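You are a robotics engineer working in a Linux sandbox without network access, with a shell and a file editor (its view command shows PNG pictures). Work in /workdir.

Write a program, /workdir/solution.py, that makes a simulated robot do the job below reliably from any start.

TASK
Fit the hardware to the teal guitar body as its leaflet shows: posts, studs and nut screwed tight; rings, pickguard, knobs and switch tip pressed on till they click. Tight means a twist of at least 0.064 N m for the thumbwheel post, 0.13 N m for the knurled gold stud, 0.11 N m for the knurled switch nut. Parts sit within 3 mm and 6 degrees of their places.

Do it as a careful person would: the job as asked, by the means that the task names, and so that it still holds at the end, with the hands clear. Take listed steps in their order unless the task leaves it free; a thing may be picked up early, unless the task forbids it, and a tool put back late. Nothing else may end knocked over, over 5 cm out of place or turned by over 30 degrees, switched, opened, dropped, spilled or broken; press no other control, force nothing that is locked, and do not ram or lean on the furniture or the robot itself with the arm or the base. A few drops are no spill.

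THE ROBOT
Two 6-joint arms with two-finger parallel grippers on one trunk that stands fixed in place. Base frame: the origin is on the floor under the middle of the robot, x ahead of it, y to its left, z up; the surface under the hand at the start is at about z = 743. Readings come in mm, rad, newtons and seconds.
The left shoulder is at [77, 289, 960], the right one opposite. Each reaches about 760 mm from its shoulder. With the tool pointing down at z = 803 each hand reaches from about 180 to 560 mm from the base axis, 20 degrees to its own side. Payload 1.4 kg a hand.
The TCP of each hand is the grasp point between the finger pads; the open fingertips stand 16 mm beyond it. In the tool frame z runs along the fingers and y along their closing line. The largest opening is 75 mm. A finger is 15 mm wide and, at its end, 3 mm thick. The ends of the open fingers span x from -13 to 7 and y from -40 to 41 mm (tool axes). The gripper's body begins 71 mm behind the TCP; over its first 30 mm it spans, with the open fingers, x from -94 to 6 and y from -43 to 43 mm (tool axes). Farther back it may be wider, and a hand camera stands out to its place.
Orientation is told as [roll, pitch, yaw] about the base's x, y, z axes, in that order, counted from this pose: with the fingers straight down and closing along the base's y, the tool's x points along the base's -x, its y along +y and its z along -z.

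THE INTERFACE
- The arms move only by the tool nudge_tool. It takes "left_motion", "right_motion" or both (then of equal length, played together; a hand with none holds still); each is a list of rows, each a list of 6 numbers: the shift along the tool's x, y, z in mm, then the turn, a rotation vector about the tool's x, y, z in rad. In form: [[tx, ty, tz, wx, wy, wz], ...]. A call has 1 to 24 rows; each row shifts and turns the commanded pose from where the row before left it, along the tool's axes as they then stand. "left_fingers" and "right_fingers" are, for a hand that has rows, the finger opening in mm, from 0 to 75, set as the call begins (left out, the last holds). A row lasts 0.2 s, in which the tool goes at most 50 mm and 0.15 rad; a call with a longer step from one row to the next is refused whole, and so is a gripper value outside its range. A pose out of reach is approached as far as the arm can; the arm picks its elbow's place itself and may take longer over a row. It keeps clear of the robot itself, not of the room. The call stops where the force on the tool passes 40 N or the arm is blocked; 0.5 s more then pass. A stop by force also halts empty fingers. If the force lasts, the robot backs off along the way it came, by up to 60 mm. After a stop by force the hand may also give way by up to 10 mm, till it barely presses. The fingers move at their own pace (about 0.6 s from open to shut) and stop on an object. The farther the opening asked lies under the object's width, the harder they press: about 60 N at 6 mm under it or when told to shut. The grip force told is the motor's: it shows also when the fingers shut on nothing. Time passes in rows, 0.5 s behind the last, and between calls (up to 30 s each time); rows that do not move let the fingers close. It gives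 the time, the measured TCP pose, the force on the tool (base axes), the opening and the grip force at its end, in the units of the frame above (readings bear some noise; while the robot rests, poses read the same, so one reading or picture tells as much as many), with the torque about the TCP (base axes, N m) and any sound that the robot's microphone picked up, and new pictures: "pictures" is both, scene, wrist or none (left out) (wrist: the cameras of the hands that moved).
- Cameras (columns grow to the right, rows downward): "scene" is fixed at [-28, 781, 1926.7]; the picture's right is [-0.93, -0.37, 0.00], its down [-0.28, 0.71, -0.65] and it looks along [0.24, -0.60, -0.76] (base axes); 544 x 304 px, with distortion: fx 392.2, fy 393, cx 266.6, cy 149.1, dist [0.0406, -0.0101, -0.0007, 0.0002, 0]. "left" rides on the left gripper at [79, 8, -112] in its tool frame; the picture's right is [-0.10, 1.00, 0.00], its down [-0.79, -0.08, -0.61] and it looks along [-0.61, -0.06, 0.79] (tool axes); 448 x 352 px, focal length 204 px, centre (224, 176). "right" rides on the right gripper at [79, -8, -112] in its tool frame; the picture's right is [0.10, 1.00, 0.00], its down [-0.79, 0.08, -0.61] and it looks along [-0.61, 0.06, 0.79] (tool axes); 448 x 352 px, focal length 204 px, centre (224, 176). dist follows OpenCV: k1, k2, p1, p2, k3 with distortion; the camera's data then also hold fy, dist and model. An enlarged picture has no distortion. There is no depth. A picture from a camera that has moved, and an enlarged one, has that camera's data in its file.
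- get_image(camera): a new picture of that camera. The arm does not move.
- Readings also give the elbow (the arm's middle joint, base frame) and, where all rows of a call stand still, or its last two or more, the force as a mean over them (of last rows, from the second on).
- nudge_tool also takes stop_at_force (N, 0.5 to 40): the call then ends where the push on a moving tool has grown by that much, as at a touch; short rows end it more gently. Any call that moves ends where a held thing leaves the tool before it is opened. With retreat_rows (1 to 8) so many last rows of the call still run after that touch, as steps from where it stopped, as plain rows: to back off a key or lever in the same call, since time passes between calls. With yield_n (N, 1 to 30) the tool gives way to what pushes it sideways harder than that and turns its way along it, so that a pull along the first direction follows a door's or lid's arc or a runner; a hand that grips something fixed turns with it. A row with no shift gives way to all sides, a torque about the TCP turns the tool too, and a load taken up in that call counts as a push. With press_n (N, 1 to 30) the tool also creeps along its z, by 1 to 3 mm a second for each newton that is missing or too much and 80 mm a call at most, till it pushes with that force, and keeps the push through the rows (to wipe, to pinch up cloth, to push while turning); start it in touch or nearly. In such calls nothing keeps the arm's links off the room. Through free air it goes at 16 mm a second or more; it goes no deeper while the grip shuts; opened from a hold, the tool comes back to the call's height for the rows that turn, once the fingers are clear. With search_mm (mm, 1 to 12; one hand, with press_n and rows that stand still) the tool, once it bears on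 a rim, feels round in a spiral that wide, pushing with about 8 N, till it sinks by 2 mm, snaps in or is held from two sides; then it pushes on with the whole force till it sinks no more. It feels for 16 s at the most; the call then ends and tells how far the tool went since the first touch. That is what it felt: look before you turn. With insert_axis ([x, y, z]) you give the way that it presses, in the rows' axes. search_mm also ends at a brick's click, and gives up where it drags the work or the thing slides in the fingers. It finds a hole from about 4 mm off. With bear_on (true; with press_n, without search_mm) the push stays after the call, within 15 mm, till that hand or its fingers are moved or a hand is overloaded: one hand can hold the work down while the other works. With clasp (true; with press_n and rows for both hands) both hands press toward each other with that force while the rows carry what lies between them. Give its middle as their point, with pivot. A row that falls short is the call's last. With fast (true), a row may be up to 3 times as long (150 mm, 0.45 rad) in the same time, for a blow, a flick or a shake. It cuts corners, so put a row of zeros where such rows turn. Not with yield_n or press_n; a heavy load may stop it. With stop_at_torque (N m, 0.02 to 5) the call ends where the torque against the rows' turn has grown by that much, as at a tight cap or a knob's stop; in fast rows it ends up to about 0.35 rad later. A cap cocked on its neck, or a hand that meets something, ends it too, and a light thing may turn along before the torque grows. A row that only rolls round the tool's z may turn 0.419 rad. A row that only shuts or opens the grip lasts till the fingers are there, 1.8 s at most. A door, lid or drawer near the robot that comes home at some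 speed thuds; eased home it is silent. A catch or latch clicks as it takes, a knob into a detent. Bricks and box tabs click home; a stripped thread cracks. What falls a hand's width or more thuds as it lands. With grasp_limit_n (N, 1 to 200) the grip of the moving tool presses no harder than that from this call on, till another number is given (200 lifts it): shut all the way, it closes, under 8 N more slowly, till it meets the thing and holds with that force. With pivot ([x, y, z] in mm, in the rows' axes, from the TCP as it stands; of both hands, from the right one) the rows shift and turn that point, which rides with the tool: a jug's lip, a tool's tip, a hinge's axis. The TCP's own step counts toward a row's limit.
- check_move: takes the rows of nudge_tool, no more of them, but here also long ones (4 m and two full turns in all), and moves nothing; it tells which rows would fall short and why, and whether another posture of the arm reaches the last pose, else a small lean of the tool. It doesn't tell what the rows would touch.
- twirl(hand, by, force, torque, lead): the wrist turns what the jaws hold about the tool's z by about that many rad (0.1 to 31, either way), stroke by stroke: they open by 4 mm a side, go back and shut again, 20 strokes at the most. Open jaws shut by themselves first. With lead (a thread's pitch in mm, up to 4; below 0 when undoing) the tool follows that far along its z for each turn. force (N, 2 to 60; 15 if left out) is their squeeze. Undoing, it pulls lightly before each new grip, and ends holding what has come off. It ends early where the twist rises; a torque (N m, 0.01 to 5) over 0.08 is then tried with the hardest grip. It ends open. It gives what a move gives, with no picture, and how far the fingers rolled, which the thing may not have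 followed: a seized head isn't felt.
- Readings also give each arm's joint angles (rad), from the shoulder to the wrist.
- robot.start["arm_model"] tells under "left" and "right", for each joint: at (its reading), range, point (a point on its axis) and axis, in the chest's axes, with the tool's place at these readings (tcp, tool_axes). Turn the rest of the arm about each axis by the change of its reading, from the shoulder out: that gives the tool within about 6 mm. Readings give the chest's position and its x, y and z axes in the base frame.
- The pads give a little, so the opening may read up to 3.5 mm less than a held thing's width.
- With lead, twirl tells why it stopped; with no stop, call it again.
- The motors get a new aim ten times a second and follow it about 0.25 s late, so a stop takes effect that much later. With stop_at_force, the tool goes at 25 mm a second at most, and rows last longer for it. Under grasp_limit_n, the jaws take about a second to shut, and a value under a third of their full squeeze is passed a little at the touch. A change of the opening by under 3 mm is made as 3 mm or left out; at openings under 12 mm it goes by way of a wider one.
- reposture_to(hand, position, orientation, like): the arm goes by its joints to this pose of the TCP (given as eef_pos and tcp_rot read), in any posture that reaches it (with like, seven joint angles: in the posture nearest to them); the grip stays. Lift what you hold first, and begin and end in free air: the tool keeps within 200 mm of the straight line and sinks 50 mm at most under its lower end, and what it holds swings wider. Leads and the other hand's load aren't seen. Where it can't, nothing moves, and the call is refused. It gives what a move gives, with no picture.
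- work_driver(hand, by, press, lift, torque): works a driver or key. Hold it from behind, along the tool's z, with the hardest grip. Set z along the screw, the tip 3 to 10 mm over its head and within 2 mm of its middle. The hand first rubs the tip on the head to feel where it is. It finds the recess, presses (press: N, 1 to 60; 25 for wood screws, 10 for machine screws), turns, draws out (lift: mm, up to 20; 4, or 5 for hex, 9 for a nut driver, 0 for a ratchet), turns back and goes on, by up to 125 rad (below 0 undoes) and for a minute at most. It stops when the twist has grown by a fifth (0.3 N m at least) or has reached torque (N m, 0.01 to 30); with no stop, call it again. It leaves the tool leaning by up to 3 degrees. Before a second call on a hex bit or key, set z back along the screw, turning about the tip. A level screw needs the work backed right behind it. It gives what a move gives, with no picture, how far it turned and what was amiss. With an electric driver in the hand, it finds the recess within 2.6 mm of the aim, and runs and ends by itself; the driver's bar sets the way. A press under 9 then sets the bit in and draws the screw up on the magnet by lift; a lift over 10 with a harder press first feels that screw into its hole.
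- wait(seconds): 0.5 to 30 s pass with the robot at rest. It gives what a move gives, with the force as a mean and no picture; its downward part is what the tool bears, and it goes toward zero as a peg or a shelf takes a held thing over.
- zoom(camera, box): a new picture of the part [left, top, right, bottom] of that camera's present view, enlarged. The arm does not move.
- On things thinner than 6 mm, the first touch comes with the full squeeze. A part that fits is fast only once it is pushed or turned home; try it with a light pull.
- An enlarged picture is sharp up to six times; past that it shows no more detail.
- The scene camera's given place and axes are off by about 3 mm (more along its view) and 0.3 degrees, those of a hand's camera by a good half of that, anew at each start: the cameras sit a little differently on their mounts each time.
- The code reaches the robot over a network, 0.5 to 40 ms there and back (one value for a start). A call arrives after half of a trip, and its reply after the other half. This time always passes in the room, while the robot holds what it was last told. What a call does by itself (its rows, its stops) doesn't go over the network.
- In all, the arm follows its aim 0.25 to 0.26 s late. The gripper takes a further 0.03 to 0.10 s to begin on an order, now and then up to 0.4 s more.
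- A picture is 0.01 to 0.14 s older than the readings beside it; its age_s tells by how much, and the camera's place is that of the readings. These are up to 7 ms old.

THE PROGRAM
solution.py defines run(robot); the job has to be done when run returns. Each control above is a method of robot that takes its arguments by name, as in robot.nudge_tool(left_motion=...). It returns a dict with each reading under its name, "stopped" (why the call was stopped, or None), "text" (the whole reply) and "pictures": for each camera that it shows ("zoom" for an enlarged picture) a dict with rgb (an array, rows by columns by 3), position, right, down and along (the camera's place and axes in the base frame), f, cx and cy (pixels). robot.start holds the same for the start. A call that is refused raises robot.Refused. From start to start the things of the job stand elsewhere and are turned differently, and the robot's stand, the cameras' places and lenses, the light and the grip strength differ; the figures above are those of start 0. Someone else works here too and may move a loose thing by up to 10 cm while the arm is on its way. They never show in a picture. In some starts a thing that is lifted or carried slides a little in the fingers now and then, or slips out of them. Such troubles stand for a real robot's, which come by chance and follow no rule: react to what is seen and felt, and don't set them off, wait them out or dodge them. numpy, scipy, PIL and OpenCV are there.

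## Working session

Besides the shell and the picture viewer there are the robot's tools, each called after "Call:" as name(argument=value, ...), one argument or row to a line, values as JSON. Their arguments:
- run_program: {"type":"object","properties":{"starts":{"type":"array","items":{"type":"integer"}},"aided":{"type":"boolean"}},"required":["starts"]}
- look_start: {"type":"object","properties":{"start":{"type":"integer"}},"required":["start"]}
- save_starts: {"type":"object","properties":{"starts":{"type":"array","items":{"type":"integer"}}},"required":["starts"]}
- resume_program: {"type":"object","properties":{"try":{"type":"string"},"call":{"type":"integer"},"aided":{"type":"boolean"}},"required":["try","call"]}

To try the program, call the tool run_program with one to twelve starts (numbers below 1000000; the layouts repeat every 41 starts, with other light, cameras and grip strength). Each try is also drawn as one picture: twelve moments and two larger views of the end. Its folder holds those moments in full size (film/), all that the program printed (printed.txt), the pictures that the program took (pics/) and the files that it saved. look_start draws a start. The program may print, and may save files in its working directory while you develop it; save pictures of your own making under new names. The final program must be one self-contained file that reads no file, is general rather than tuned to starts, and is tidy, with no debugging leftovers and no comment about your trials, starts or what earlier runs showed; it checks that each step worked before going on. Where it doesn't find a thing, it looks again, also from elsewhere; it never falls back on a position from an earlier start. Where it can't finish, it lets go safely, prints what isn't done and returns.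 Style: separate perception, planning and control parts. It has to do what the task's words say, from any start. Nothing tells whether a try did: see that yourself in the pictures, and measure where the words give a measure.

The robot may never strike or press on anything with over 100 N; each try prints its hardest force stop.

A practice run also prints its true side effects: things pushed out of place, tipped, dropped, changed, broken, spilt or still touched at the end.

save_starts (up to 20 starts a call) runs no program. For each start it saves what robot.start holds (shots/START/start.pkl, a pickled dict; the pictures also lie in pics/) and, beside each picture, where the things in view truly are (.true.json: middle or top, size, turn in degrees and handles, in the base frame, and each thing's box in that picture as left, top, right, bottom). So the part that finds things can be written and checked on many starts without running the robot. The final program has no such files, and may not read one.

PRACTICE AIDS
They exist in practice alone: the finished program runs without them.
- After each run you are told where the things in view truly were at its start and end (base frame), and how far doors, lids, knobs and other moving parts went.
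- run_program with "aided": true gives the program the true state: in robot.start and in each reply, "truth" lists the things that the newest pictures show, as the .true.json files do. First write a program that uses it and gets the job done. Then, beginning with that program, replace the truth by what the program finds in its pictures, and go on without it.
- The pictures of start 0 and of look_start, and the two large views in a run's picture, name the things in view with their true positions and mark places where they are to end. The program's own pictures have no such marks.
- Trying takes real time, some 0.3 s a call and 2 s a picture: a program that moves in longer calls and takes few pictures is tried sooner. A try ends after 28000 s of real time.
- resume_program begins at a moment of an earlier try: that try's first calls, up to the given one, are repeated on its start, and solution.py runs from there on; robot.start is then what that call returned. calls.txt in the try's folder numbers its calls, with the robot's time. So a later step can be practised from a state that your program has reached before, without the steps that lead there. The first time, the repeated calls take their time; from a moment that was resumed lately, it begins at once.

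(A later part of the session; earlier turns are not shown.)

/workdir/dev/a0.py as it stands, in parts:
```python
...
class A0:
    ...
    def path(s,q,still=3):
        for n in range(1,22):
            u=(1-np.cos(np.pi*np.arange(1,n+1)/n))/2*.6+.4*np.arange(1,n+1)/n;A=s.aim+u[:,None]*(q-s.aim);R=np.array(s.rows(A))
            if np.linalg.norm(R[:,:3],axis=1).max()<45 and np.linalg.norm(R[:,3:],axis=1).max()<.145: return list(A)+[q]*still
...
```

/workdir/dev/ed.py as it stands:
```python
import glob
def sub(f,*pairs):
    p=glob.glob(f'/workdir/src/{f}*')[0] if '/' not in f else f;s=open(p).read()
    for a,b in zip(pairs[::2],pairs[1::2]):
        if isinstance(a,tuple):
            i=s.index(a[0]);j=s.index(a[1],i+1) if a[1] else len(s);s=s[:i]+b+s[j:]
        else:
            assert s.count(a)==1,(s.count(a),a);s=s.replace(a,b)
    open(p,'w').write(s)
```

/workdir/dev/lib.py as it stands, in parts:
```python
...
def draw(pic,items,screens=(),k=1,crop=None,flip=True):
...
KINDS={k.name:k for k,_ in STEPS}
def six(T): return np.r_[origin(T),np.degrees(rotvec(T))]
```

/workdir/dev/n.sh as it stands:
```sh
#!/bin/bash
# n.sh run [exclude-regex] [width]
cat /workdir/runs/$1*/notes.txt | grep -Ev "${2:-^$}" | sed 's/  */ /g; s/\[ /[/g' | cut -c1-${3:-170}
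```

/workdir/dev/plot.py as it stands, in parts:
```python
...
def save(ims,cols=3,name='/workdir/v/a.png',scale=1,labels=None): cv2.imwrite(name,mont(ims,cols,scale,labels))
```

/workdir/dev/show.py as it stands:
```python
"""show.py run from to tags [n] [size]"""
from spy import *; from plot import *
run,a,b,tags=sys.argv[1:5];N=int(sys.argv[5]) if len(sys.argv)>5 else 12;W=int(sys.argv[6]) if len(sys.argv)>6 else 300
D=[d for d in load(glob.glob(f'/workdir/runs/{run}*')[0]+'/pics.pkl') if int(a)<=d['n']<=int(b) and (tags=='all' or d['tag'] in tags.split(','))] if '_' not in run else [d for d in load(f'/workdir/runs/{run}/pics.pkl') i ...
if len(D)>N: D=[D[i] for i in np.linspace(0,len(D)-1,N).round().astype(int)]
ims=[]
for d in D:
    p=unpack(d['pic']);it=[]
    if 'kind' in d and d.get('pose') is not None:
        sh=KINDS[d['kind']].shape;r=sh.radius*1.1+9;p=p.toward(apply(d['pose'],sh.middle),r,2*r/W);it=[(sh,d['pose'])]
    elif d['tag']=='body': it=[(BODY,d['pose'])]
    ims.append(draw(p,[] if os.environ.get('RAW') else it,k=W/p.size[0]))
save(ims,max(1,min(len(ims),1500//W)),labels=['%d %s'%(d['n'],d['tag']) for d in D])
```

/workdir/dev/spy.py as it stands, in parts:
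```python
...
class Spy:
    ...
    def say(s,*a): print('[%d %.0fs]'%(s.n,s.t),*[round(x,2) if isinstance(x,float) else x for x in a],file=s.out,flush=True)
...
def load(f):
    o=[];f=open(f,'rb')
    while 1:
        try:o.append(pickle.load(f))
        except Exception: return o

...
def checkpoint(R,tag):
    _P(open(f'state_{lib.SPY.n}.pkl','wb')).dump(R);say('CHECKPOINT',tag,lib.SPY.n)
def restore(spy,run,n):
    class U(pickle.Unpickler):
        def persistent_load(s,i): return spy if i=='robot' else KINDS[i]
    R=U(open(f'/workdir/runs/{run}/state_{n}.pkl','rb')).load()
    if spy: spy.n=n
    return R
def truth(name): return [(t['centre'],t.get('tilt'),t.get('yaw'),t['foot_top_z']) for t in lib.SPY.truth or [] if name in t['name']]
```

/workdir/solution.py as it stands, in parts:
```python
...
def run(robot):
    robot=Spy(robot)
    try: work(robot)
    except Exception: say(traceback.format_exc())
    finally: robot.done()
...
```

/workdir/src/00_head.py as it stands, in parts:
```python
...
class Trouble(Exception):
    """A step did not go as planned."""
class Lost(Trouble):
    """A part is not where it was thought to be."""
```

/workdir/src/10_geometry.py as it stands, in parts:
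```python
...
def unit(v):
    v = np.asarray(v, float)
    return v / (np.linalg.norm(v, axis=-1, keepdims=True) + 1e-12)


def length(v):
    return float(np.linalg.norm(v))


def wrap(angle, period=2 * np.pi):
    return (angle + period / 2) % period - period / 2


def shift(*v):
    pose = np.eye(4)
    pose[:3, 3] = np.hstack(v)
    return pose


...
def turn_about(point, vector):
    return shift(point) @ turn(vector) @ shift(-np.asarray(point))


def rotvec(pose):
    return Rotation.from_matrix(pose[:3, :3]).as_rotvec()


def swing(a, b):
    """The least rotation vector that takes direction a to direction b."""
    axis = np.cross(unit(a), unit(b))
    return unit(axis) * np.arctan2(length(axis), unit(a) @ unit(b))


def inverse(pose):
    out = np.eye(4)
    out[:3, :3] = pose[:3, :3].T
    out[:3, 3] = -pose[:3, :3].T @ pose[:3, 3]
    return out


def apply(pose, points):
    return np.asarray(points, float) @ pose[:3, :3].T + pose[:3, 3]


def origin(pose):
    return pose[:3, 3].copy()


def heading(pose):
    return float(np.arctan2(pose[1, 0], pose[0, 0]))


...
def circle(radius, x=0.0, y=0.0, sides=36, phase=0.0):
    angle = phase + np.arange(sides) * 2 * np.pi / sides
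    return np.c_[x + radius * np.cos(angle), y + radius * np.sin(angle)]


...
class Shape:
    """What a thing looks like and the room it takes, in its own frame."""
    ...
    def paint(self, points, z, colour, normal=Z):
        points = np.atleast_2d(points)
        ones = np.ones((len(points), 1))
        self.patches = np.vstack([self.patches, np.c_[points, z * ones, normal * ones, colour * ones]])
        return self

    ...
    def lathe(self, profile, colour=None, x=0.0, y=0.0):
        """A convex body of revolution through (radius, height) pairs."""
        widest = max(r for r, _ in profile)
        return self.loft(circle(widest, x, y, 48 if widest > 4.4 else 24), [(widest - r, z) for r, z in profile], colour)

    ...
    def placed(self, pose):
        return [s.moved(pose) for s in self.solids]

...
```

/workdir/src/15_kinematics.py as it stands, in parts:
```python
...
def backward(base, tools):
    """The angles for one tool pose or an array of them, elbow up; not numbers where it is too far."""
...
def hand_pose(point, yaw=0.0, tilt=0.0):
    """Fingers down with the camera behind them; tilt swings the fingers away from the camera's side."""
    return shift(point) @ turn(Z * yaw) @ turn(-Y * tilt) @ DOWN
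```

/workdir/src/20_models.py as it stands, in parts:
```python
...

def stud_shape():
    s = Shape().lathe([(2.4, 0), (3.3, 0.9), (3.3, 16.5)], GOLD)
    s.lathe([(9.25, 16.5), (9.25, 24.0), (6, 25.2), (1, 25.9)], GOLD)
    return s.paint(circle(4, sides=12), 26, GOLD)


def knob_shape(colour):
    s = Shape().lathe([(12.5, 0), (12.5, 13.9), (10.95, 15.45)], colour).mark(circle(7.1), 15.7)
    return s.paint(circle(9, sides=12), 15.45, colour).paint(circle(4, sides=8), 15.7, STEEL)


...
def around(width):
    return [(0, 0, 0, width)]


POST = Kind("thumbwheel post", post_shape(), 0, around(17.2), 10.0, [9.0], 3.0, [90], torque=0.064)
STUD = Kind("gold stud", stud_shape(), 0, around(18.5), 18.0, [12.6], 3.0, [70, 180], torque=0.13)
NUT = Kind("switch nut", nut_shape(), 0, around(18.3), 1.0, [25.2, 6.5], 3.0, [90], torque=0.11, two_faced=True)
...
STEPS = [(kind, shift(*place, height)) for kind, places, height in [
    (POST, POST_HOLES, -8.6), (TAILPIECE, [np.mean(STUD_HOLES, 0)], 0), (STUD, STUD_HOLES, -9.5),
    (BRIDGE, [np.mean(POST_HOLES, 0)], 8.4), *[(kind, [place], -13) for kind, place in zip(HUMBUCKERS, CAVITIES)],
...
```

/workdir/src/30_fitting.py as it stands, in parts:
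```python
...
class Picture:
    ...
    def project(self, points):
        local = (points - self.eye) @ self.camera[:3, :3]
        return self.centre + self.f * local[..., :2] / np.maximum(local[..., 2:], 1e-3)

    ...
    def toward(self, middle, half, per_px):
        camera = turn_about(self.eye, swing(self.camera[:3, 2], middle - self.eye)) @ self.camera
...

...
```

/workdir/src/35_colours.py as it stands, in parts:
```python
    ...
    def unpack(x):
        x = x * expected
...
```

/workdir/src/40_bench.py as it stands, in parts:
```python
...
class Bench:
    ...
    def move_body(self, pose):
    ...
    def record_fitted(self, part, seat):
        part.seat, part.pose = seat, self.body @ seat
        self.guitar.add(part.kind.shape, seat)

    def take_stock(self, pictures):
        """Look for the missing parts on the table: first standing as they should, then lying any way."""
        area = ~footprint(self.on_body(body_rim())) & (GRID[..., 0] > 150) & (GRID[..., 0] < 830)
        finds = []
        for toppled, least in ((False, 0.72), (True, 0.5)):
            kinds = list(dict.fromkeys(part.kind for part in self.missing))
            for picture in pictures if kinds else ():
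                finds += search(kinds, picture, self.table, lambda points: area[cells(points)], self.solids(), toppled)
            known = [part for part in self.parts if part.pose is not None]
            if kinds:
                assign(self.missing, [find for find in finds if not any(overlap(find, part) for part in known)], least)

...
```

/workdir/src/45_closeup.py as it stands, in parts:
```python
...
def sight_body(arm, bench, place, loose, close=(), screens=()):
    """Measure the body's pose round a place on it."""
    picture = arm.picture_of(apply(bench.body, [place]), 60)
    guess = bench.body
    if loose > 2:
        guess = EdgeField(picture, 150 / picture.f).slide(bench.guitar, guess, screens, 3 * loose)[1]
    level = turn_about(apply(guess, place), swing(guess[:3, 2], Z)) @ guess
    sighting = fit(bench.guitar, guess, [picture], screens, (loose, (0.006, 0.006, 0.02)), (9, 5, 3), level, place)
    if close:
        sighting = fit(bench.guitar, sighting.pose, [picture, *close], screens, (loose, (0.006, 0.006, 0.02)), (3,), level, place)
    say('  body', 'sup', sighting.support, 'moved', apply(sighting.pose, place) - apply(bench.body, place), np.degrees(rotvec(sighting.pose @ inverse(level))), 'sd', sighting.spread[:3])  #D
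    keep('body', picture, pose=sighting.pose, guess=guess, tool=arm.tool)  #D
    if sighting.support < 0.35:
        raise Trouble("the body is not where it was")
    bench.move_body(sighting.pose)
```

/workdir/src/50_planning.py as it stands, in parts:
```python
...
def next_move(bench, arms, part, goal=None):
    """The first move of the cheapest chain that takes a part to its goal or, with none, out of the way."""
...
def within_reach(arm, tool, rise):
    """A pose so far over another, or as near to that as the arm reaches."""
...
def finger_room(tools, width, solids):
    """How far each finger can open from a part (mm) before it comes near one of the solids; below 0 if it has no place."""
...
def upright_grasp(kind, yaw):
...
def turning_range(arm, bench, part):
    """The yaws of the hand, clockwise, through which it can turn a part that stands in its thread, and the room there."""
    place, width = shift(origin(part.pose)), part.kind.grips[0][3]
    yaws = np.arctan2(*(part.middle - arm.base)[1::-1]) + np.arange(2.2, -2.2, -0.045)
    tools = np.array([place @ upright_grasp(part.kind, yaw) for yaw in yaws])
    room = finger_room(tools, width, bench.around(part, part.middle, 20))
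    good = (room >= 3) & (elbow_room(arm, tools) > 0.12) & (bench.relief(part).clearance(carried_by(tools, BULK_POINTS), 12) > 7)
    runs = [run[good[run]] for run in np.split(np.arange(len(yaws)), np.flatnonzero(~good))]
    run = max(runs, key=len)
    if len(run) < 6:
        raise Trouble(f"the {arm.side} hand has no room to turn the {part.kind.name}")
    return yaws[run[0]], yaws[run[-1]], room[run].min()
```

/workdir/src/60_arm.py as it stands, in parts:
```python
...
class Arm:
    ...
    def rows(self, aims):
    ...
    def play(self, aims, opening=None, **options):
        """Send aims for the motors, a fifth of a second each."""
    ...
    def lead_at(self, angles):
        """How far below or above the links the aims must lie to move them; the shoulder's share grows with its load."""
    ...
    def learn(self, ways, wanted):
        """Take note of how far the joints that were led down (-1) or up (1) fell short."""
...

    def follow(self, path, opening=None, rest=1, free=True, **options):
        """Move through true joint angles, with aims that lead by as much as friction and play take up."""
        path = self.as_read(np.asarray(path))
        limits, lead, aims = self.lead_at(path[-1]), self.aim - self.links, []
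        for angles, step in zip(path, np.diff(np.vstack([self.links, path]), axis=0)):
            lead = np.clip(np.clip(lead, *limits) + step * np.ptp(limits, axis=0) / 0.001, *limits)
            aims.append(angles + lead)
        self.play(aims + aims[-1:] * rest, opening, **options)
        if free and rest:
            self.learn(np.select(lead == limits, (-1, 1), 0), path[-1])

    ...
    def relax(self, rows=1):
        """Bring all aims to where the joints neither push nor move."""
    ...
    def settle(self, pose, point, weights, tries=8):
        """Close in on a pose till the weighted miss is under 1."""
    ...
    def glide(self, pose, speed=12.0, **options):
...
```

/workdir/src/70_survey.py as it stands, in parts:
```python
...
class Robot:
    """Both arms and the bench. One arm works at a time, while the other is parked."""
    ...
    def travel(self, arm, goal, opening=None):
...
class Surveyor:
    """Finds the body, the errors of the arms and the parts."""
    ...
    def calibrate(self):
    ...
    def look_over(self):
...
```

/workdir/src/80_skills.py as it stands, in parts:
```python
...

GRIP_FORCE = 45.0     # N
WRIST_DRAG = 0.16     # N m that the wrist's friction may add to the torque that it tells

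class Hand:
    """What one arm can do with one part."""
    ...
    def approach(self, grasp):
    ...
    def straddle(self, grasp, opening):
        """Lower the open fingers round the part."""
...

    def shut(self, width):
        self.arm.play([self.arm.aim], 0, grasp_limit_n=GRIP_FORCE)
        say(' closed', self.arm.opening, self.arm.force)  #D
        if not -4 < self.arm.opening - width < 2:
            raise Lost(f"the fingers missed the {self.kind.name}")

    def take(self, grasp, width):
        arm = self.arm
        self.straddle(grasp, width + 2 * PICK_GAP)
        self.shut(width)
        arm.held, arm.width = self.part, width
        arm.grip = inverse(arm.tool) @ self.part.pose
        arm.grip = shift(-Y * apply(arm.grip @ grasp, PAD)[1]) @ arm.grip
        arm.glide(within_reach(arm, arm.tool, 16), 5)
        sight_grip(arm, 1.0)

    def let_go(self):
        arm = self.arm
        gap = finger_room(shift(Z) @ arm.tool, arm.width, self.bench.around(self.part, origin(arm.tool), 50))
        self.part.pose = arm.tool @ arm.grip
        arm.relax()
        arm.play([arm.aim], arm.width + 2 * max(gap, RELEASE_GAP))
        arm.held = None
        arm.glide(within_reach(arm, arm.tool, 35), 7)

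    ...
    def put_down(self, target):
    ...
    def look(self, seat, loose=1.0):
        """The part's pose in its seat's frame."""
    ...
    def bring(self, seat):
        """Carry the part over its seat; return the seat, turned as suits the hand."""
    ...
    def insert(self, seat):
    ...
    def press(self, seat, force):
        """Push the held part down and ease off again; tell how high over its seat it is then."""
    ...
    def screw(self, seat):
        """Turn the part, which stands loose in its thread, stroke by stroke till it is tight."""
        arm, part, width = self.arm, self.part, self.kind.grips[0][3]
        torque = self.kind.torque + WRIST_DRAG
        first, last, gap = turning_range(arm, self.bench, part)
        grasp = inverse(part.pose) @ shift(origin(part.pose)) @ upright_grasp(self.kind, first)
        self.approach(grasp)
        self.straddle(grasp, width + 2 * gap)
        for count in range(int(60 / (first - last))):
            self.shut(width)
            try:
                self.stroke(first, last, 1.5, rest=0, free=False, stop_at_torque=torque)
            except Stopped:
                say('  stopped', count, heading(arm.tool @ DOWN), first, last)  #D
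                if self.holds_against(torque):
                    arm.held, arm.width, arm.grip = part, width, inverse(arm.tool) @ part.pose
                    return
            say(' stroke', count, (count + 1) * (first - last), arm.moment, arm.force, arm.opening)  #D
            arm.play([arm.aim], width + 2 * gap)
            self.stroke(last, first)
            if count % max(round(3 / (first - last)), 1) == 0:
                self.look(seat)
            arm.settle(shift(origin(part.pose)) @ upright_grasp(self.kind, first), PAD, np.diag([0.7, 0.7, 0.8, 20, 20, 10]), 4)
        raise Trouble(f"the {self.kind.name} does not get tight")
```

```bash
cd /workdir/dev; cat > e3.py <<'EOF'
from ed import sub
sub('60','''        sizes = np.linalg.norm(self.rows(aims).reshape(-1, 2, 3), axis=2) / [48, 0.146]
        aims = np.vstack([np.linspace(a, b, int(size) + 2)[1:] for a, b, size in zip([self.aim, *aims], aims, sizes.max(1))])
''','''        while (sizes := np.linalg.norm(self.rows(aims).reshape(-1, 2, 3), axis=2) / [49, 0.148]).max() > 1:
            aims = np.vstack([np.linspace(a, b, int(size) + 2)[1:] for a, b, size in zip([self.aim, *aims], aims, sizes.max(1))])
''',
'''        limits, wanted = self.lead_at(self.motors), self.links + turns
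''','''        limits, wanted, before = self.lead_at(self.motors), self.links + turns, self.motors
''',
'''self.learn(np.sign(turns), wanted)''','''self.learn(np.sign(turns), wanted + np.sign(turns) * SCATTER * (np.abs(self.motors - before) < 0.0008))''')
sub('80',('    def stroke','    def screw'),'''    def yaw(self):
        straight = np.arctan2(*(self.part.middle - self.arm.base)[1::-1])
        return straight + wrap(heading(self.arm.tool @ DOWN) - straight)

    def stroke(self, start, end, sink=0.0, **options):
        """Turn the hand about the part's axis, from one yaw to another."""
        yaws = np.linspace(start, end, int(abs(end - start) / 0.135) + 2)[1:]
        tools = np.array([shift(origin(self.part.pose) - Z * sink) @ upright_grasp(self.kind, yaw) for yaw in yaws])
        self.arm.follow(backward(self.arm.base, tools), **options)

    def holds_against(self, torque):
        """Twist the gripped part a little farther; tell whether it stands the torque."""
        for yaw in self.yaw() - np.arange(1, 8) * 0.025:
            self.stroke(yaw, yaw, rest=0, free=False)
            say('  twist', (self.arm.aim - self.arm.motors)[5] * 1e3, self.yaw(), self.arm.moment, self.arm.force)  #D
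            if self.arm.moment[2] > torque:
                return True
        return False

''','self.stroke(last, first)','self.stroke(self.yaw(), first)',
"""        weights = np.diag([1 / tolerance, 1 / tolerance, 1.4 / height, span, span,""","""        weights = np.diag([1 / tolerance, 1 / tolerance, 1.4 / height, 40, 40,""",
'self.aim(seat, level, 2.2, 0.35)','self.aim(seat, level, 2.2, 0.35 if self.kind in HUMBUCKERS else 0.5)',
'''            arm.play([arm.aim], width + 2 * gap)
''','''            arm.relax(opening=width + 2 * gap)
''')
sub('60','''    def relax(self, rows=1):''','''    def relax(self, rows=1, **options):''','rows + 1)[1:])\n\n    def miss','rows + 1)[1:], **options)\n\n    def miss')
EOF
python3 e3.py; cd ..; cat > dev/steps.py <<'EOF'
from spy import *
def finish(R,h,seat):
    b=R.bench;kind=h.kind;part=h.part
    if kind.torque:
        h.screw(seat);checkpoint(R,'tight '+kind.name);h.let_go();h.look(seat,2);say(truth(kind.name.split()[-1]))
    b.record_fitted(part,seat@shift(Z*(inverse(b.body@seat)@part.pose)[2,3]));checkpoint(R,'done '+kind.name)
def place(R,h,seat):
    kind=h.kind;h.insert(seat);h.look(seat)
    for F in (4,10,16,22,28) if kind.clicks else (4,): h.press(seat,F)
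    h.let_go();h.look(seat,2);say(truth(kind.name.split()[-1]));R.h=h;R.seat=seat;checkpoint(R,'in '+kind.name);finish(R,h,seat)
def steps(R,a,z):
    b=R.bench
    for i,(kind,seat) in list(enumerate(STEPS))[a:z]:
        part=next(p for p in b.parts if p.kind is kind and p.seat is None);say('=====',i,kind.name)
        for _ in range(4):
            m=next_move(b,R.arms,part,b.body@seat);h=Hand(R,m.arm,part);h.approach(m.grasp)
            m2=next_move(b,R.arms,part,b.body@seat)
            if m2.arm is not m.arm or length(rotvec(inverse(m.grasp)@m2.grasp))>.3: h=Hand(R,m2.arm,part);h.approach(m2.grasp)
            m=m2;h.take(m.grasp,m.width)
            if m.last: break
            h.put_down(m.target)
        seat=h.bring(seat);R.h=h;R.seat=seat;checkpoint(R,'over '+kind.name);place(R,h,seat)
EOF
cat dev/head.txt - > solution.py <<'EOF'
from steps import *
def work(robot):
    R=restore(robot,'019_start1',273);b=R.bench
    finish(R,Hand(R,R.left,b.parts[0]),STEPS[1][1]);steps(R,2,9)
EOF
sed -i 's/say(traceback.format_exc())/say("".join(l for l in traceback.format_exc().splitlines(1) if not l.startswith("    ")))/' dev/head.txt solution.py; python3 -c "import solution"
```

```text
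(no output)
```

Call:
resume_program(
  try="019_start1",
  call=273,
  aided=true,
)

```text
start 1: the program ran to its end; ended at 598 s after 270 calls; force stops 0; side effects: none; picture: runs/020_start1/film.png
truly, at the start (base frame, mm): cream humbucker middle [285.0, -396.0, 751.0], turned -24.0 degrees; silver humbucker middle [222.0, -523.0, 751.0], turned -93.0 degrees; saddle bridge middle [438.0, 449.0, 746.0], turned -37.0 degrees; gold tailpiece middle [509.0, 235.0, 747.0], turned -4.0 degrees; round switch plate middle [331.0, -552.0, 741.0], turned 112.0 degrees; thumbwheel post middle [645.0, 172.0, 755.0], turned 111.0 degrees; thumbwheel post middle [574.0, 321.0, 755.0], turned -165.0 degrees; knurled gold stud middle [556.0, 190.0, 753.0], turned 143.0 degrees; knurled gold stud middle [200.0, 314.0, 753.0], turned -143.0 degrees; pickup ring middle [383.0, -382.0, 744.0], turned -89.0 degrees; pickup ring middle [336.0, -484.0, 744.0], turned -80.0 degrees; pickup ring middle [619.0, -440.0, 744.0], turned -59.0 degrees; cream pickguard middle [483.0, -435.0, 755.0], turned -92.0 degrees; amber volume knob middle [493.0, 350.0, 748.0], turned -143.0 degrees; amber volume knob middle [229.0, 249.0, 748.0], turned 37.0 degrees; black tone knob middle [237.0, 366.0, 748.0], turned 84.0 degrees
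truly, at the end (base frame, mm): cream humbucker middle [285.0, -396.0, 751.0], turned -24.0 degrees; silver humbucker middle [222.0, -523.0, 751.0], turned -93.0 degrees; black humbucker middle [209.0, -427.0, 751.0], turned 23.0 degrees; saddle bridge middle [438.0, 449.0, 746.0], turned -37.0 degrees; gold tailpiece middle [369.0, 25.0, 792.0], turned -90.0 degrees; round switch plate middle [331.0, -552.0, 741.0], turned 112.0 degrees; thumbwheel post middle [333.0, -24.0, 791.0], turned 35.0 degrees; thumbwheel post middle [407.0, -24.0, 791.0], turned -53.0 degrees; knurled gold stud middle [411.0, 24.0, 792.0], turned -139.0 degrees; pickup ring middle [383.0, -382.0, 744.0], turned -89.0 degrees; pickup ring middle [336.0, -484.0, 744.0], turned -80.0 degrees; pickup ring middle [619.0, -440.0, 744.0], turned -59.0 degrees; cream pickguard middle [483.0, -435.0, 755.0], turned -92.0 degrees; amber volume knob middle [493.0, 350.0, 748.0], turned -143.0 degrees; amber volume knob middle [229.0, 249.0, 748.0], turned 37.0 degrees; black tone knob middle [237.0, 366.0, 748.0], turned 84.0 degrees
```

```bash
cd /workdir; dev/n.sh 020 ' (part|grip|body|settle|take|closed) ' 130 | head -120
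```

```text
[289 316s] stroke 0 4.0 [0.16 0.04 0.04] [1.2 -3.6 0. ] 15.5
[294 325s] at [0.14 -0.04 2.65 -0.22 0.22 13.89] F [1.5 -1.3 -1.5] open 33.6
[297 334s] stroke 1 8.01 [0.03 0.02 0.07] [0.9 -1.4 0.7] 15.3
[302 342s] at [0.18 -0.11 2.09 -0.22 0.1 13.53] F [1.6 -1.7 -0.1] open 33.3
[306 352s] stroke 2 12.01 [-0.05 0.06 0.02] [1.1 -2.1 1. ] 15.5
[311 360s] at [0.15 -0.13 1.4 -0.29 -0.03 12.9 ] F [1.7 0.1 -0.3] open 33.5
[318 372s] stroke 3 16.02 [-0.04 0.01 0.01] [-0.2 0.8 2. ] 15.3
[323 381s] at [0.11 -0.07 0.65 -0.28 0.1 13. ] F [2. -0.6 -1.8] open 33.3
[327 389s] >> nudge_tool {'stopped': 'stopped in row 8 (left hand): the torque grew by the amount asked; the commanded pose is now
[327 389s] stopped 4 -1.8 1.11 -2.89
[328 390s] twist -17.94 -1.81 [-0.08 -0.02 0.1 ] [0.2 2.4 0.7]
[329 390s] twist -35.77 -1.82 [0.11 0.2 0.19] [3.9 -3.7 -0.7]
[330 391s] twist -48.87 -1.83 [0.18 0.19 0.42] [3.4 -4.5 -0.2]
[330 391s] CHECKPOINT tight thumbwheel post 330
[335 395s] at [-0.05 0.04 0.24 -0.01 0.22 11.96] F [0.1 -0.4 -1.4] open 33.3
[335 395s] [([333.0, -24.0, 791.0], 0, 35.0, [776.0, 806.0]), ([407.0, -24.0, 791.0], 0, -53.0, [776.0, 806.0])]
[335 395s] CHECKPOINT done thumbwheel post 335
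[335 395s] ===== 2 tailpiece
[335 395s] plan tailpiece n 1 total 0.01 pick 0.01 put 0.0 left tilt -0.0 0.0 from [496.09 256.76 746.81] to 0 [363.21 34.99 786.1
[339 405s] plan tailpiece n 1 total 0.05 pick 0.05 put 0.0 left tilt -0.0 0.0 from [494.9 255.17 745.73] to 0 [363.21 34.99 786.15
[355 419s] at [2.26 0.66 13.63 1.56 -0.14 -0.16] F [-0.33 0.37 0.11] open 17.2
[355 419s] CHECKPOINT over tailpiece 355
[358 420s] at [0.14 -0.86 4.35 -0.18 0.11 -0.06] F [-2.4 1.2 0.5] open 17.2
[361 421s] at [0.45 0.62 4.13 0.17 0.09 0.06] F [-2. 1.1 -1.6] open 17.2
[364 423s] at [-0.15 -0.25 1.35 -0.04 0.27 0.07] F [-1.2 0.5 4.1] open 17.2
[364 423s] MISSED
[367 424s] at [0.04 0.46 3.59 -0.06 0.21 0.05] F [0.1 -1.5 -2.1] open 17.2
[370 425s] at [0.67 0.7 4.99 0.06 -0.08 -0.25] F [1.3 -1.9 -1.8] open 17.2
[373 426s] at [0.69 0.8 4.43 0. -0.08 -0.24] F [-0.8 1.3 3.2] open 17.2
[373 426s] MISSED
[376 427s] at [-1.5 -0.78 2.91 -0.13 0.26 -0.07] F [2.6 -3.2 -1.1] open 17.2
[379 428s] at [0.56 0.48 4.41 0.29 -0.38 0.02] F [0. -0.1 -0.9] open 17.2
[382 430s] at [-0.02 -0.34 1.53 0.14 -0.22 0.03] F [1.7 0.6 3.2] open 17.2
[382 430s] MISSED
[385 431s] at [-1.07 -0.31 5.15 0.05 0.19 0.03] F [0. 0. -1.9] open 17.2
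[392 435s] at [0.5 0.89 5.55 0.37 -0.24 0.01] F [1. -0.7 -1.6] open 17.2
[395 437s] at [-0.92 -1. 1.03 -0.45 0.3 -0.05] F [-0.3 0.1 3.3] open 17.2
[398 438s] at [-1.05 -1. 1.39 -0.18 0.19 0.19] F [2.4 -1.5 0.4] open 17.2
[399 440s] pressed 4 [1.19 -0.75 5.06] [] [-1.62 -1.29 -0.01 -0.19 0.3 0.18]
[402 441s] at [-1.01 -1.09 1.2 -0.52 0.18 0.13] F [-1.4 1.5 -1.6] open 17.2
[407 445s] at [-0.7 -0.84 0.65 -0.05 -0.17 0. ] F [0.4 0.2 -1.1] open 33.2
[407 445s] [([369.0, 25.0, 792.0], 0, -90.0, [785.0, 799.0])]
[407 445s] CHECKPOINT in tailpiece 407
[407 445s] CHECKPOINT done tailpiece 407
[407 445s] ===== 3 gold stud
[407 445s] plan gold stud n 1 total 0.23 pick 0.16 put 0.06 left tilt 0.09 0.09 from [540.6 216.33 758.31] to 0 [404.44 37.49 775.
[410 452s] plan gold stud n 1 total 0.29 pick 0.23 put 0.06 left tilt 0.09 0.09 from [544.08 208.64 757.11] to 0 [404.44 37.49 775
[425 467s] at [-0.45 -0.18 24.64 0.22 1. -0.31] F [0.21 0.21 0.79] open 17.2
[425 467s] CHECKPOINT over gold stud 425
[428 468s] at [0.17 -1.44 17.38 -0.11 -0. 0.03] F [1.6 -2.9 -0.7] open 17.2
[438 474s] at [-0.45 -1.38 14.82 -0.19 0.03 0.8 ] F [0.1 -1.7 -0.1] open 17.2
[448 481s] at [-0.52 -1.46 14.47 -0.37 -0.19 0.89] F [-1.3 0.9 -1.7] open 17.2
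[458 487s] at [-0.41 -1.42 14.98 -0.48 0.11 0.62] F [-1.4 1. 0.3] open 17.2
[468 493s] at [-0.92 -1.42 15. -0.26 0.24 0.51] F [-2.3 0.8 0. ] open 17.2
[478 499s] at [-0.82 -1.23 15.28 -0.34 0.25 -1.71] F [-1.2 0.6 -0.2] open 17.2
[481 501s] at [-0.44 -1.82 10.77 -0.28 0.72 -1.76] F [-1.3 1. 2. ] open 17.2
[484 502s] at [-0.45 -1.9 10.86 -0.42 0.94 -0.19] F [1.7 -2.4 7.9] open 17.2
[485 504s] pressed 4 [0.77 -1.39 8.01] [] [-0.91 -2.23 10.36 -0.28 0.76 -0.2 ]
[488 506s] at [-0.53 -1.89 10.79 -0.18 0.93 -0.1 ] F [0.3 -0.2 -0.3] open 17.2
[493 509s] at [-0.22 -1.22 11.08 0.35 1.36 -0.71] F [-0.1 0.4 -0.2] open 34.2
[493 509s] [([411.0, 24.0, 795.0], 0, 62.0, [782.0, 808.0]), ([200.0, 314.0, 753.0], 0, -143.0, [740.0, 766.0])]
[493 509s] CHECKPOINT in gold stud 493
[503 528s] stroke 0 4.0 [0.11 0.11 0.06] [3. -2. -0.1] 17.2
[508 537s] at [4.05 -1.89 12.53 -0.3 0.18 1.31] F [2.6 -0.4 0. ] open 34.2
[512 546s] stroke 1 8.01 [0.01 0.05 0.03] [2.6 -2.2 -0.2] 17.5
[517 555s] at [2.82 -0.92 9.34 0.52 -0.64 0.17] F [2.3 -0.1 -0.1] open 34.4
[521 564s] stroke 2 12.01 [-0.19 -0.14 0.02] [1.7 -0.9 -0.6] 17.4
[526 573s] at [2.51 -0.69 8.16 0.53 0.46 0.04] F [2.1 -1.4 -0.7] open 34.3
[533 584s] stroke 3 16.02 [0.01 -0.06 0.02] [2.1 -1.6 -0.4] 17.2
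[538 593s] at [2.56 -0.83 7.53 0.62 0.46 0.33] F [1.2 -1.3 -0.1] open 34.2
[543 598s] Traceback (most recent call last):
 File "solution.py", line 6, in run
 File "solution.py", line 12, in work
 File "/workdir/dev/steps.py", line 22, in steps
 File "/workdir/dev/steps.py", line 10, in place
 File "/workdir/dev/steps.py", line 5, in finish
 File "/workdir/src/80_skills.py", line 177, in screw
 File "/workdir/src/80_skills.py", line 43, in shut
lib.Lost: the fingers missed the gold stud

[543 598s] real 541 cpu 8 {'nudge_tool': (178, 468), 'zoom': (91, 65), 'reposture_to': (1, 1)}
```

```bash
cd /workdir/dev; python3 show.py 020 476 543 all 10 360; cd ..; dev/n.sh 020 '^$' 130 | sed -n '/^.428 /,/^.438 /p;/^.507 /,/^.508 /p;/^.537 /,/^.543 /p'
```

```text
[428 468s] body sup 0.7 moved [0.47 0.6 0.61] [-1.05 0.11 -0.06] sd [0.08 0.03 0.11]
[428 468s] at [0.17 -1.44 17.38 -0.11 -0. 0.03] F [1.6 -2.9 -0.7] open 17.2
[428 468s] settle 0 [2.03 -0.01 -2.59 0.03 -0.1 -0.03] 6.12
[429 469s] settle 1 [1.56 -0.95 -0.61 -0.03 0.05 1.5 ] 4.16
[430 470s] settle 2 [2.39 -0.13 -0.06 -0.18 -0.17 -5.43] 4.84
[431 471s] settle 3 [1.84 -0.72 0.51 -0.15 -0.04 -3.78] 3.58
[432 471s] settle 4 [1.99 -0.9 0.5 -0.12 -0.09 -3.12] 4.0
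[433 472s] settle 5 [2.16 -0.49 0.06 0.05 -0.16 -2.54] 4.4
[434 473s] settle 6 [1.82 -1.03 -0.09 -0.01 -0.1 -1.63] 4.27
[435 474s] settle 7 [1.94 -0.98 -0.11 0.02 -0.14 -1.42] 4.44
[437 474s] grip sup 0.87 change [-0.01 0.09 -0.08 0.08 0.12 -0. ] y [-1.13 0.21 20.89]
[438 474s] body sup 0.7 moved [0.33 0.03 -0.02] [-1.09 0.03 -0.01] sd [0.08 0.03 0.11]
[507 537s] part 5.0 sup 0.86 hue 0.71 merit 0.81 moved [-1.52 -1.31 -1.17] lean 0.01 foot 45.76
[508 537s] body sup 0.58 moved [-0.65 -1.29 -2.9 ] [-0.08 -0.34 -0.81] sd [0.04 0.1 0.15]
[537 593s] part 5.0 sup 0.87 hue 0.62 merit 0.78 moved [-0.27 0.09 -0.72] lean 0.01 foot 43.95
[538 593s] body sup 0.62 moved [-0.16 0.18 -0.09] [-0.62 0.45 -0.03] sd [0.04 0.08 0.11]
[538 593s] at [2.56 -0.83 7.53 0.62 0.46 0.33] F [1.2 -1.3 -0.1] open 34.2
[538 593s] settle 0 [0.73 2.04 -2.34 0.14 -0.17 0.15] 2.41
[539 594s] settle 1 [-0.95 -0.64 -1.54 -0.11 -0.08 -0.35] 1.47
[540 595s] settle 2 [-0.14 -0.72 1.63 -0.31 -0.39 -0.6 ] 1.42
[541 595s] settle 3 [0.94 -0.96 1.38 -0.31 -0.51 0.12] 1.47
[543 598s] closed 0.0 [0.6 -0.44 -0.78]
```

View /workdir/v/a.png

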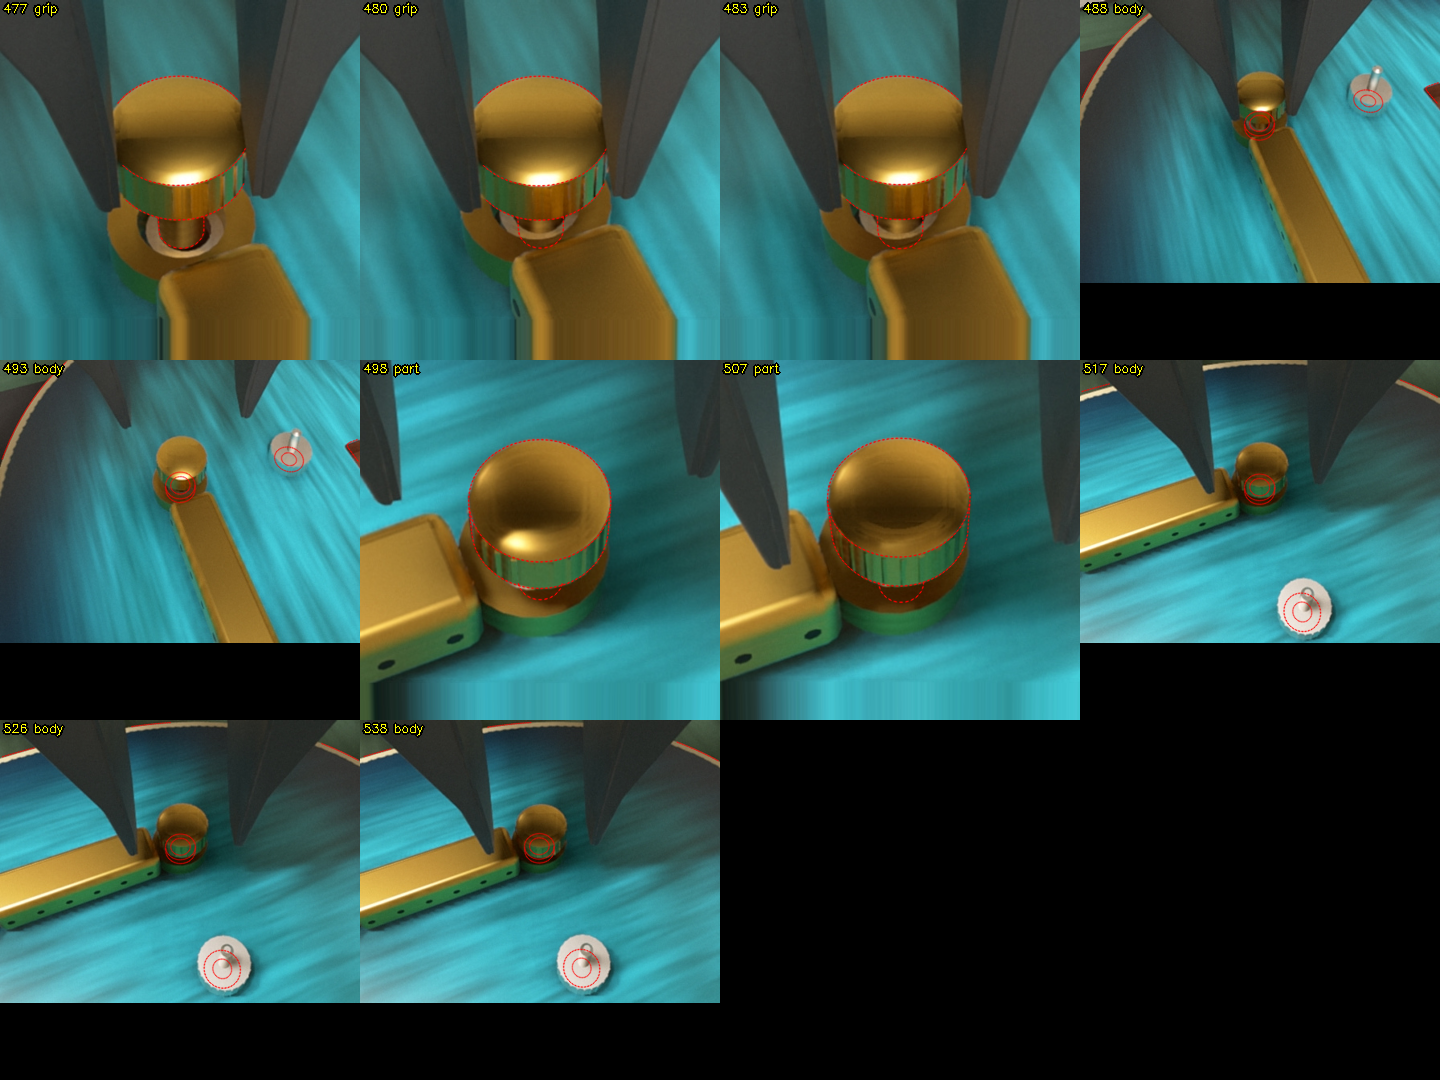

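```bash
cd /workdir/dev; cat > d40.py <<'EOF'
from spy import *
S={}
for f in glob.glob('../shots/*/pics/*.true.json')[:40]:
    d=json.load(open(f));d=d if isinstance(d,list) else d.get('things',d)
    for t in d: S.setdefault(t['name'],t)
for n,t in S.items(): print(n,t.get('size'),end=' | ')
print()
for k in KINDS.values(): print(k.name,np.ptp(k.shape.corners,axis=0),end=' | ')
print()
D=[d for d in load('../runs/020_start1/pics.pkl') if d['n']>=355]
G=Shape().add(BODY,np.eye(4))
for k,s in STEPS[:2]: G.add(k.shape,s)
for a,d in zip(D,D[1:]):
    if d['tag']=='body' and d['n'] in(355,364,402,407,425,478,488,493,508,517,526,538):
        p,c=unpack(d['pic']),unpack(a['pic']);k=KINDS[a['kind']];seat=STEPS[2 if k is TAILPIECE else 3][1];pl=origin(seat);pl[2]=0
        scr=k.shape.placed(a['pose'])+(TAILPIECE.shape.placed(d['pose']@STEPS[2][1]) if k is STUD else [])
        g=d['pose'];level=turn_about(apply(g,pl),swing(g[:3,2],Z))@g
        s=fit(G,level,[p],scr,(2,(.006,.006,.02)),(12,9,5,3),level,pl)
        print(d['n'],k.name,round(s.support,2),round(s.seen),s.spread[:3],'z',round(apply(s.pose,pl)[2],1),round(apply(g,pl)[2],1),np.degrees(rotvec(s.pose@inverse(level))),'part',six(inverse(s.pose@shift(pl))@a['pose'])[:3],unit(apply(inverse(s.pose@shift(pl)),p.eye)))
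EOF
python3 d40.py | sed 's/  */ /g; s/\[ /[/g'
```

```text
cream humbucker [37.0, 69.0, 23.0] | silver humbucker [37.0, 69.0, 23.0] | black humbucker [37.0, 69.0, 23.0] | saddle bridge [14.0, 88.0, 12.0] | gold tailpiece [22.0, 104.0, 14.0] | round switch plate [34.0, 34.0, 3.0] | thumbwheel post [17.0, 17.0, 30.0] | knurled gold stud [19.0, 19.0, 26.0] | pickup ring [46.0, 90.0, 8.0] | cream pickguard [119.0, 42.0, 3.0] | amber volume knob [25.0, 25.0, 16.0] | black tone knob [25.0, 25.0, 16.0] | 
thumbwheel post [17.16 17.16 30. ] | tailpiece [22. 104. 13.5] | gold stud [18.5 18.5 25.9] | bridge [14. 88.1 12. ] | black humbucker [37.1 68.9 22.6] | silver humbucker [37. 69. 22.6] | cream humbucker [37.1 68.9 22.6] | pickup ring [45.99 89.99 8. ] | pickguard [119.58 41.67 3. ] | black knob [25. 25. 15.45] | amber knob [25. 25. 15.45] | switch plate [34. 34. 3.] | switch nut [18.3 18.3 6.55] | switch tip [10.1 10.1 18. ] | 
364 tailpiece 0.81 347 [0.09 0.08 0.14] z 784.4 784.4 [0.15 -0.08 0.05] part [-0.22 -0.26 1.35] [-0.08 -0.49 0.87]
402 tailpiece 0.82 346 [0.09 0.09 0.14] z 784.1 784.1 [0.37 0.09 0.06] part [-1.05 -1.09 1.2 ] [-0.09 -0.49 0.87]
407 tailpiece 0.8 351 [0.09 0.08 0.17] z 784.8 784.8 [0.21 0.02 0.06] part [-0.84 -0.86 0.67] [-0.08 -0.41 0.91]
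425 gold stud 0.88 227 [0.3 0.13 0.18] z 784.8 786.0 [-0.01 -0.06 -0.28] part [-1.79 -1.9 16.27] [-0.17 -0.5 0.85]
478 gold stud 0.85 230 [0.28 0.14 0.17] z 785.0 786.3 [0.18 -0.22 -0.18] part [-1.82 -3.07 7.1 ] [-0.21 -0.51 0.83]
488 gold stud 0.84 226 [0.32 0.14 0.17] z 784.3 785.7 [0.14 -0.13 -0.19] part [-1.26 -3.74 2.66] [-0.21 -0.54 0.82]
493 gold stud 0.86 219 [0.3 0.12 0.19] z 784.9 786.6 [0.06 -0.12 -0.28] part [-0.92 -3.08 3.25] [-0.17 -0.45 0.88]
508 gold stud 0.87 215 [0.35 0.11 0.3 ] z 785.0 783.7 [-0.03 -0. 0.28] part [3.07 -0.94 1.78] [0.46 -0.17 0.87]
517 gold stud 0.85 183 [0.44 0.09 0.28] z 785.3 786.5 [0.06 -0.03 -0.4 ] part [3.13 -0.87 1.07] [0.46 -0.17 0.87]
526 gold stud 0.86 197 [0.37 0.09 0.27] z 785.4 787.0 [0.02 -0.1 -0.37] part [3.12 -0.77 0.27] [0.47 -0.17 0.87]
538 gold stud 0.87 201 [0.37 0.09 0.27] z 785.2 786.9 [0.02 -0.01 -0.41] part [3.27 -1.05 -0.31] [0.47 -0.18 0.87]
```

```bash
cd /workdir/dev; cat > d41.py <<'EOF'
from spy import *; from plot import *
D={(d['n'],d['tag']):d for d in load('../runs/020_start1/pics.pkl') if d['n']>=335}
ims=[]
for key in [k for k in D if k[0] in (339,354,363,406,424,427)]:
    d=D[key];p=unpack(d['pic'])
    c=min((apply(d['pose'],[0,y,4]) for y in(-41,41)),key=lambda c:p.project(c)[1]) if d['kind']=='tailpiece' else apply(D[425,'body']['pose'],[-150,41,4])
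    q=p.toward(c,18,36/400);ims.append(draw(q,[(TAILPIECE.shape,d['pose'])] if d['kind']=='tailpiece' else [],k=1))
save(ims,3)
EOF
python3 d41.py
```

```text
(no output)
```

View /workdir/v/a.png

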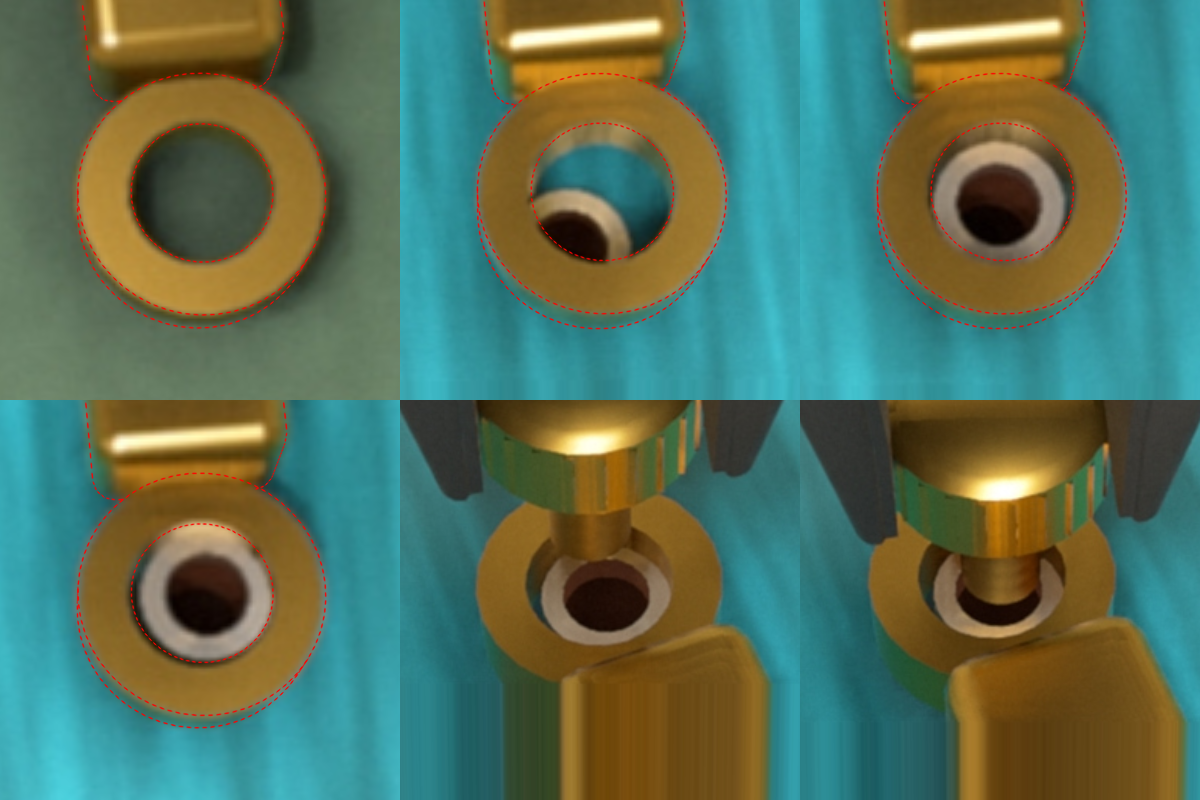

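```bash
cd /workdir/dev; cat > e4.py <<'EOF'
from ed import sub
sub('20',('def stud_shape','def knob_shape'),'''def stud_shape():
    s = Shape().lathe([(2.5, 0), (3.45, 0.95), (3.45, 16.0)], GOLD)
    s.lathe([(9.62, 16.0), (9.62, 24.0), (6.2, 25.2), (1, 26.0)], GOLD)
    return s.paint(circle(4, sides=12), 26, GOLD)


''','around(18.5), 18.0, [12.6], 3.0','around(19.2), 19.0, [12.2], 5.7','STUD_HOLES, -9.5','STUD_HOLES, -9.0')
sub('40','''        part.seat, part.pose = seat, self.body @ seat
        self.guitar.add(part.kind.shape, seat)
''','''        """A part that is fast becomes a landmark on the body; one with some play only hides what is behind it."""
        part.seat, part.pose = seat, self.body @ seat
        if part.kind.torque or part.kind.clicks:
            self.guitar.add(part.kind.shape, seat)
        else:
            self.guitar.solids += part.kind.shape.placed(seat)
''')
sub('45','[place]), 60)','[place]), 75)')
sub('60','''        while (sizes := np.linalg.norm(self.rows(aims).reshape(-1, 2, 3), axis=2) / [49, 0.148]).max() > 1:
''','''        longest = ROW_LIMITS * (3 if options.get("fast") else 1)
        while (sizes := np.linalg.norm(self.rows(aims).reshape(-1, 2, 3), axis=2) / longest).max() > 1:
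''','VIEW = ','ROW_LIMITS = np.array([49, 0.148])                       # mm and rad\nVIEW = ',
'''rest=1, free=True, **options):
        """Move through true joint angles, with aims that lead by as much as friction and play take up."""''',
'''rest=1, free=True, fingers_first=False, **options):
        """Move through true joint angles, with aims that lead by as much as friction and play take up."""''',
'self.play(aims + aims[-1:] * rest,','self.play([self.aim] * fingers_first + aims + aims[-1:] * rest,')
sub('80','GRIP_FORCE = 45.0     # N\n','',
('    def shut','    def take'),'''    def check_grip(self, width):
        say(' closed', self.arm.opening, width, self.arm.force)  #D
        if not -4.5 < self.arm.opening - width < 2:
            raise Lost(f"the fingers missed the {self.kind.name}")

''','''        self.shut(width)
        arm.held''','''        arm.play([arm.aim], 0)
        self.check_grip(width)
        arm.held''',
'''        arm.play([arm.aim], arm.width + 2 * max(gap, RELEASE_GAP))
        arm.held = None
        arm.glide(within_reach(arm, arm.tool, 35), 7)''','''        arm.held = None
        arm.glide(within_reach(arm, arm.tool, 35), 8, opening=arm.width + 2 * max(gap, RELEASE_GAP), fingers_first=True)''',
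'sink=0.0, **options','sink=0.0, pace=0.14, **options','/ 0.135','/ pace',
('        first, last, gap = turning_range',None),'''        first, last, gap = turning_range(arm, self.bench, part)
        grasp = inverse(part.pose) @ shift(origin(part.pose)) @ upright_grasp(self.kind, first)
        self.approach(grasp)
        self.straddle(grasp, width + 2 * gap)
        turned, seen = 0.0, 0.0
        while turned < 70:
            try:
                self.stroke(first, last, 1.0, opening=0, fingers_first=True, rest=0, free=False, stop_at_torque=torque)
            except Stopped:
                say('  stopped', turned, self.yaw(), first, last)  #D
                if self.holds_against(torque):
                    arm.held, arm.width, arm.grip = part, width, inverse(arm.tool) @ part.pose
                    return
            self.check_grip(width)
            turned += max(first - self.yaw(), 0.5)
            say(' stroke', turned, first, last, gap, arm.moment, arm.force, arm.opening)  #D
            arm.aim = arm.neutral
            self.stroke(self.yaw(), first, pace=0.3, opening=width + 2 * gap, fingers_first=True, fast=True)
            if turned > seen + 2.5:
                seen = turned
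                self.look(seat)
                first, last, gap = turning_range(arm, self.bench, part)
                if abs(first - self.yaw()) > 0.1:
                    self.stroke(self.yaw(), first, -2.0, 0.3, fast=True)
            arm.settle(shift(origin(part.pose)) @ upright_grasp(self.kind, first), PAD, np.diag([0.6, 0.6, 0.8, 20, 20, 8]), 4)
        raise Trouble(f"the {self.kind.name} does not get tight")
''','''            arm.aim = arm.neutral
            self.stroke(self.yaw(), first, pace=0.3, opening=width + 2 * gap, fingers_first=True, fast=True)
''','''            self.stroke(self.yaw(), first, pace=0.3, opening=width + 2 * gap, fingers_first=True, fast=True)
''')
sub('50','room = finger_room(tools, width,','room = finger_room(shift(-1.5 * Z) @ tools, width,')
EOF
python3 e4.py; cd ..; python3 - <<'EOF'
import sys; sys.path.insert(0,'dev')
from ed import sub
sub('dev/steps.py','''    b.record_fitted''','''    if kind.name not in SEEN:
        SEEN.add(kind.name);a=h.arm;y0=np.arctan2(*(part.middle-a.base)[1::-1]);keepp=part.pose,b.body
        for dy in (-1.7,0,1.7)[::1 if h.yaw()<y0 else -1]:
            try: R.travel(a,within_reach(a,hand_pose(part.middle,y0+dy)@shift(10,0,0),48),75);say('VIEW');h.look(seat,2.5)
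            except Trouble as e: say(e);part.pose=keepp[0];b.move_body(keepp[1])
    b.record_fitted''','def finish','SEEN=set();NOSCREW=[]\ndef finish','if kind.torque:','if kind.torque and kind not in NOSCREW:',
'def steps(R,a,z):','def steps(R,I):','in list(enumerate(STEPS))[a:z]:','in [(i,STEPS[i]) for i in I]:')
EOF
cat dev/head.txt - > solution.py <<'EOF'
from steps import *
def work(robot):
    R=Robot(robot);S=Surveyor(R);S.calibrate();S.look_over();checkpoint(R,'surveyed');say('missing',[p.kind.name for p in R.bench.missing])
    st=int(os.getcwd().split('start')[-1]);NOSCREW.append(POST)
    steps(R,{4:[2,3],5:[0,1,5],10:[6,7,9,10],13:[13,15,12],16:[17,18,19],18:[8,11,12],19:[19,14,16]}[st])
EOF
python3 -c "import solution"
```

```text
(no output)
```

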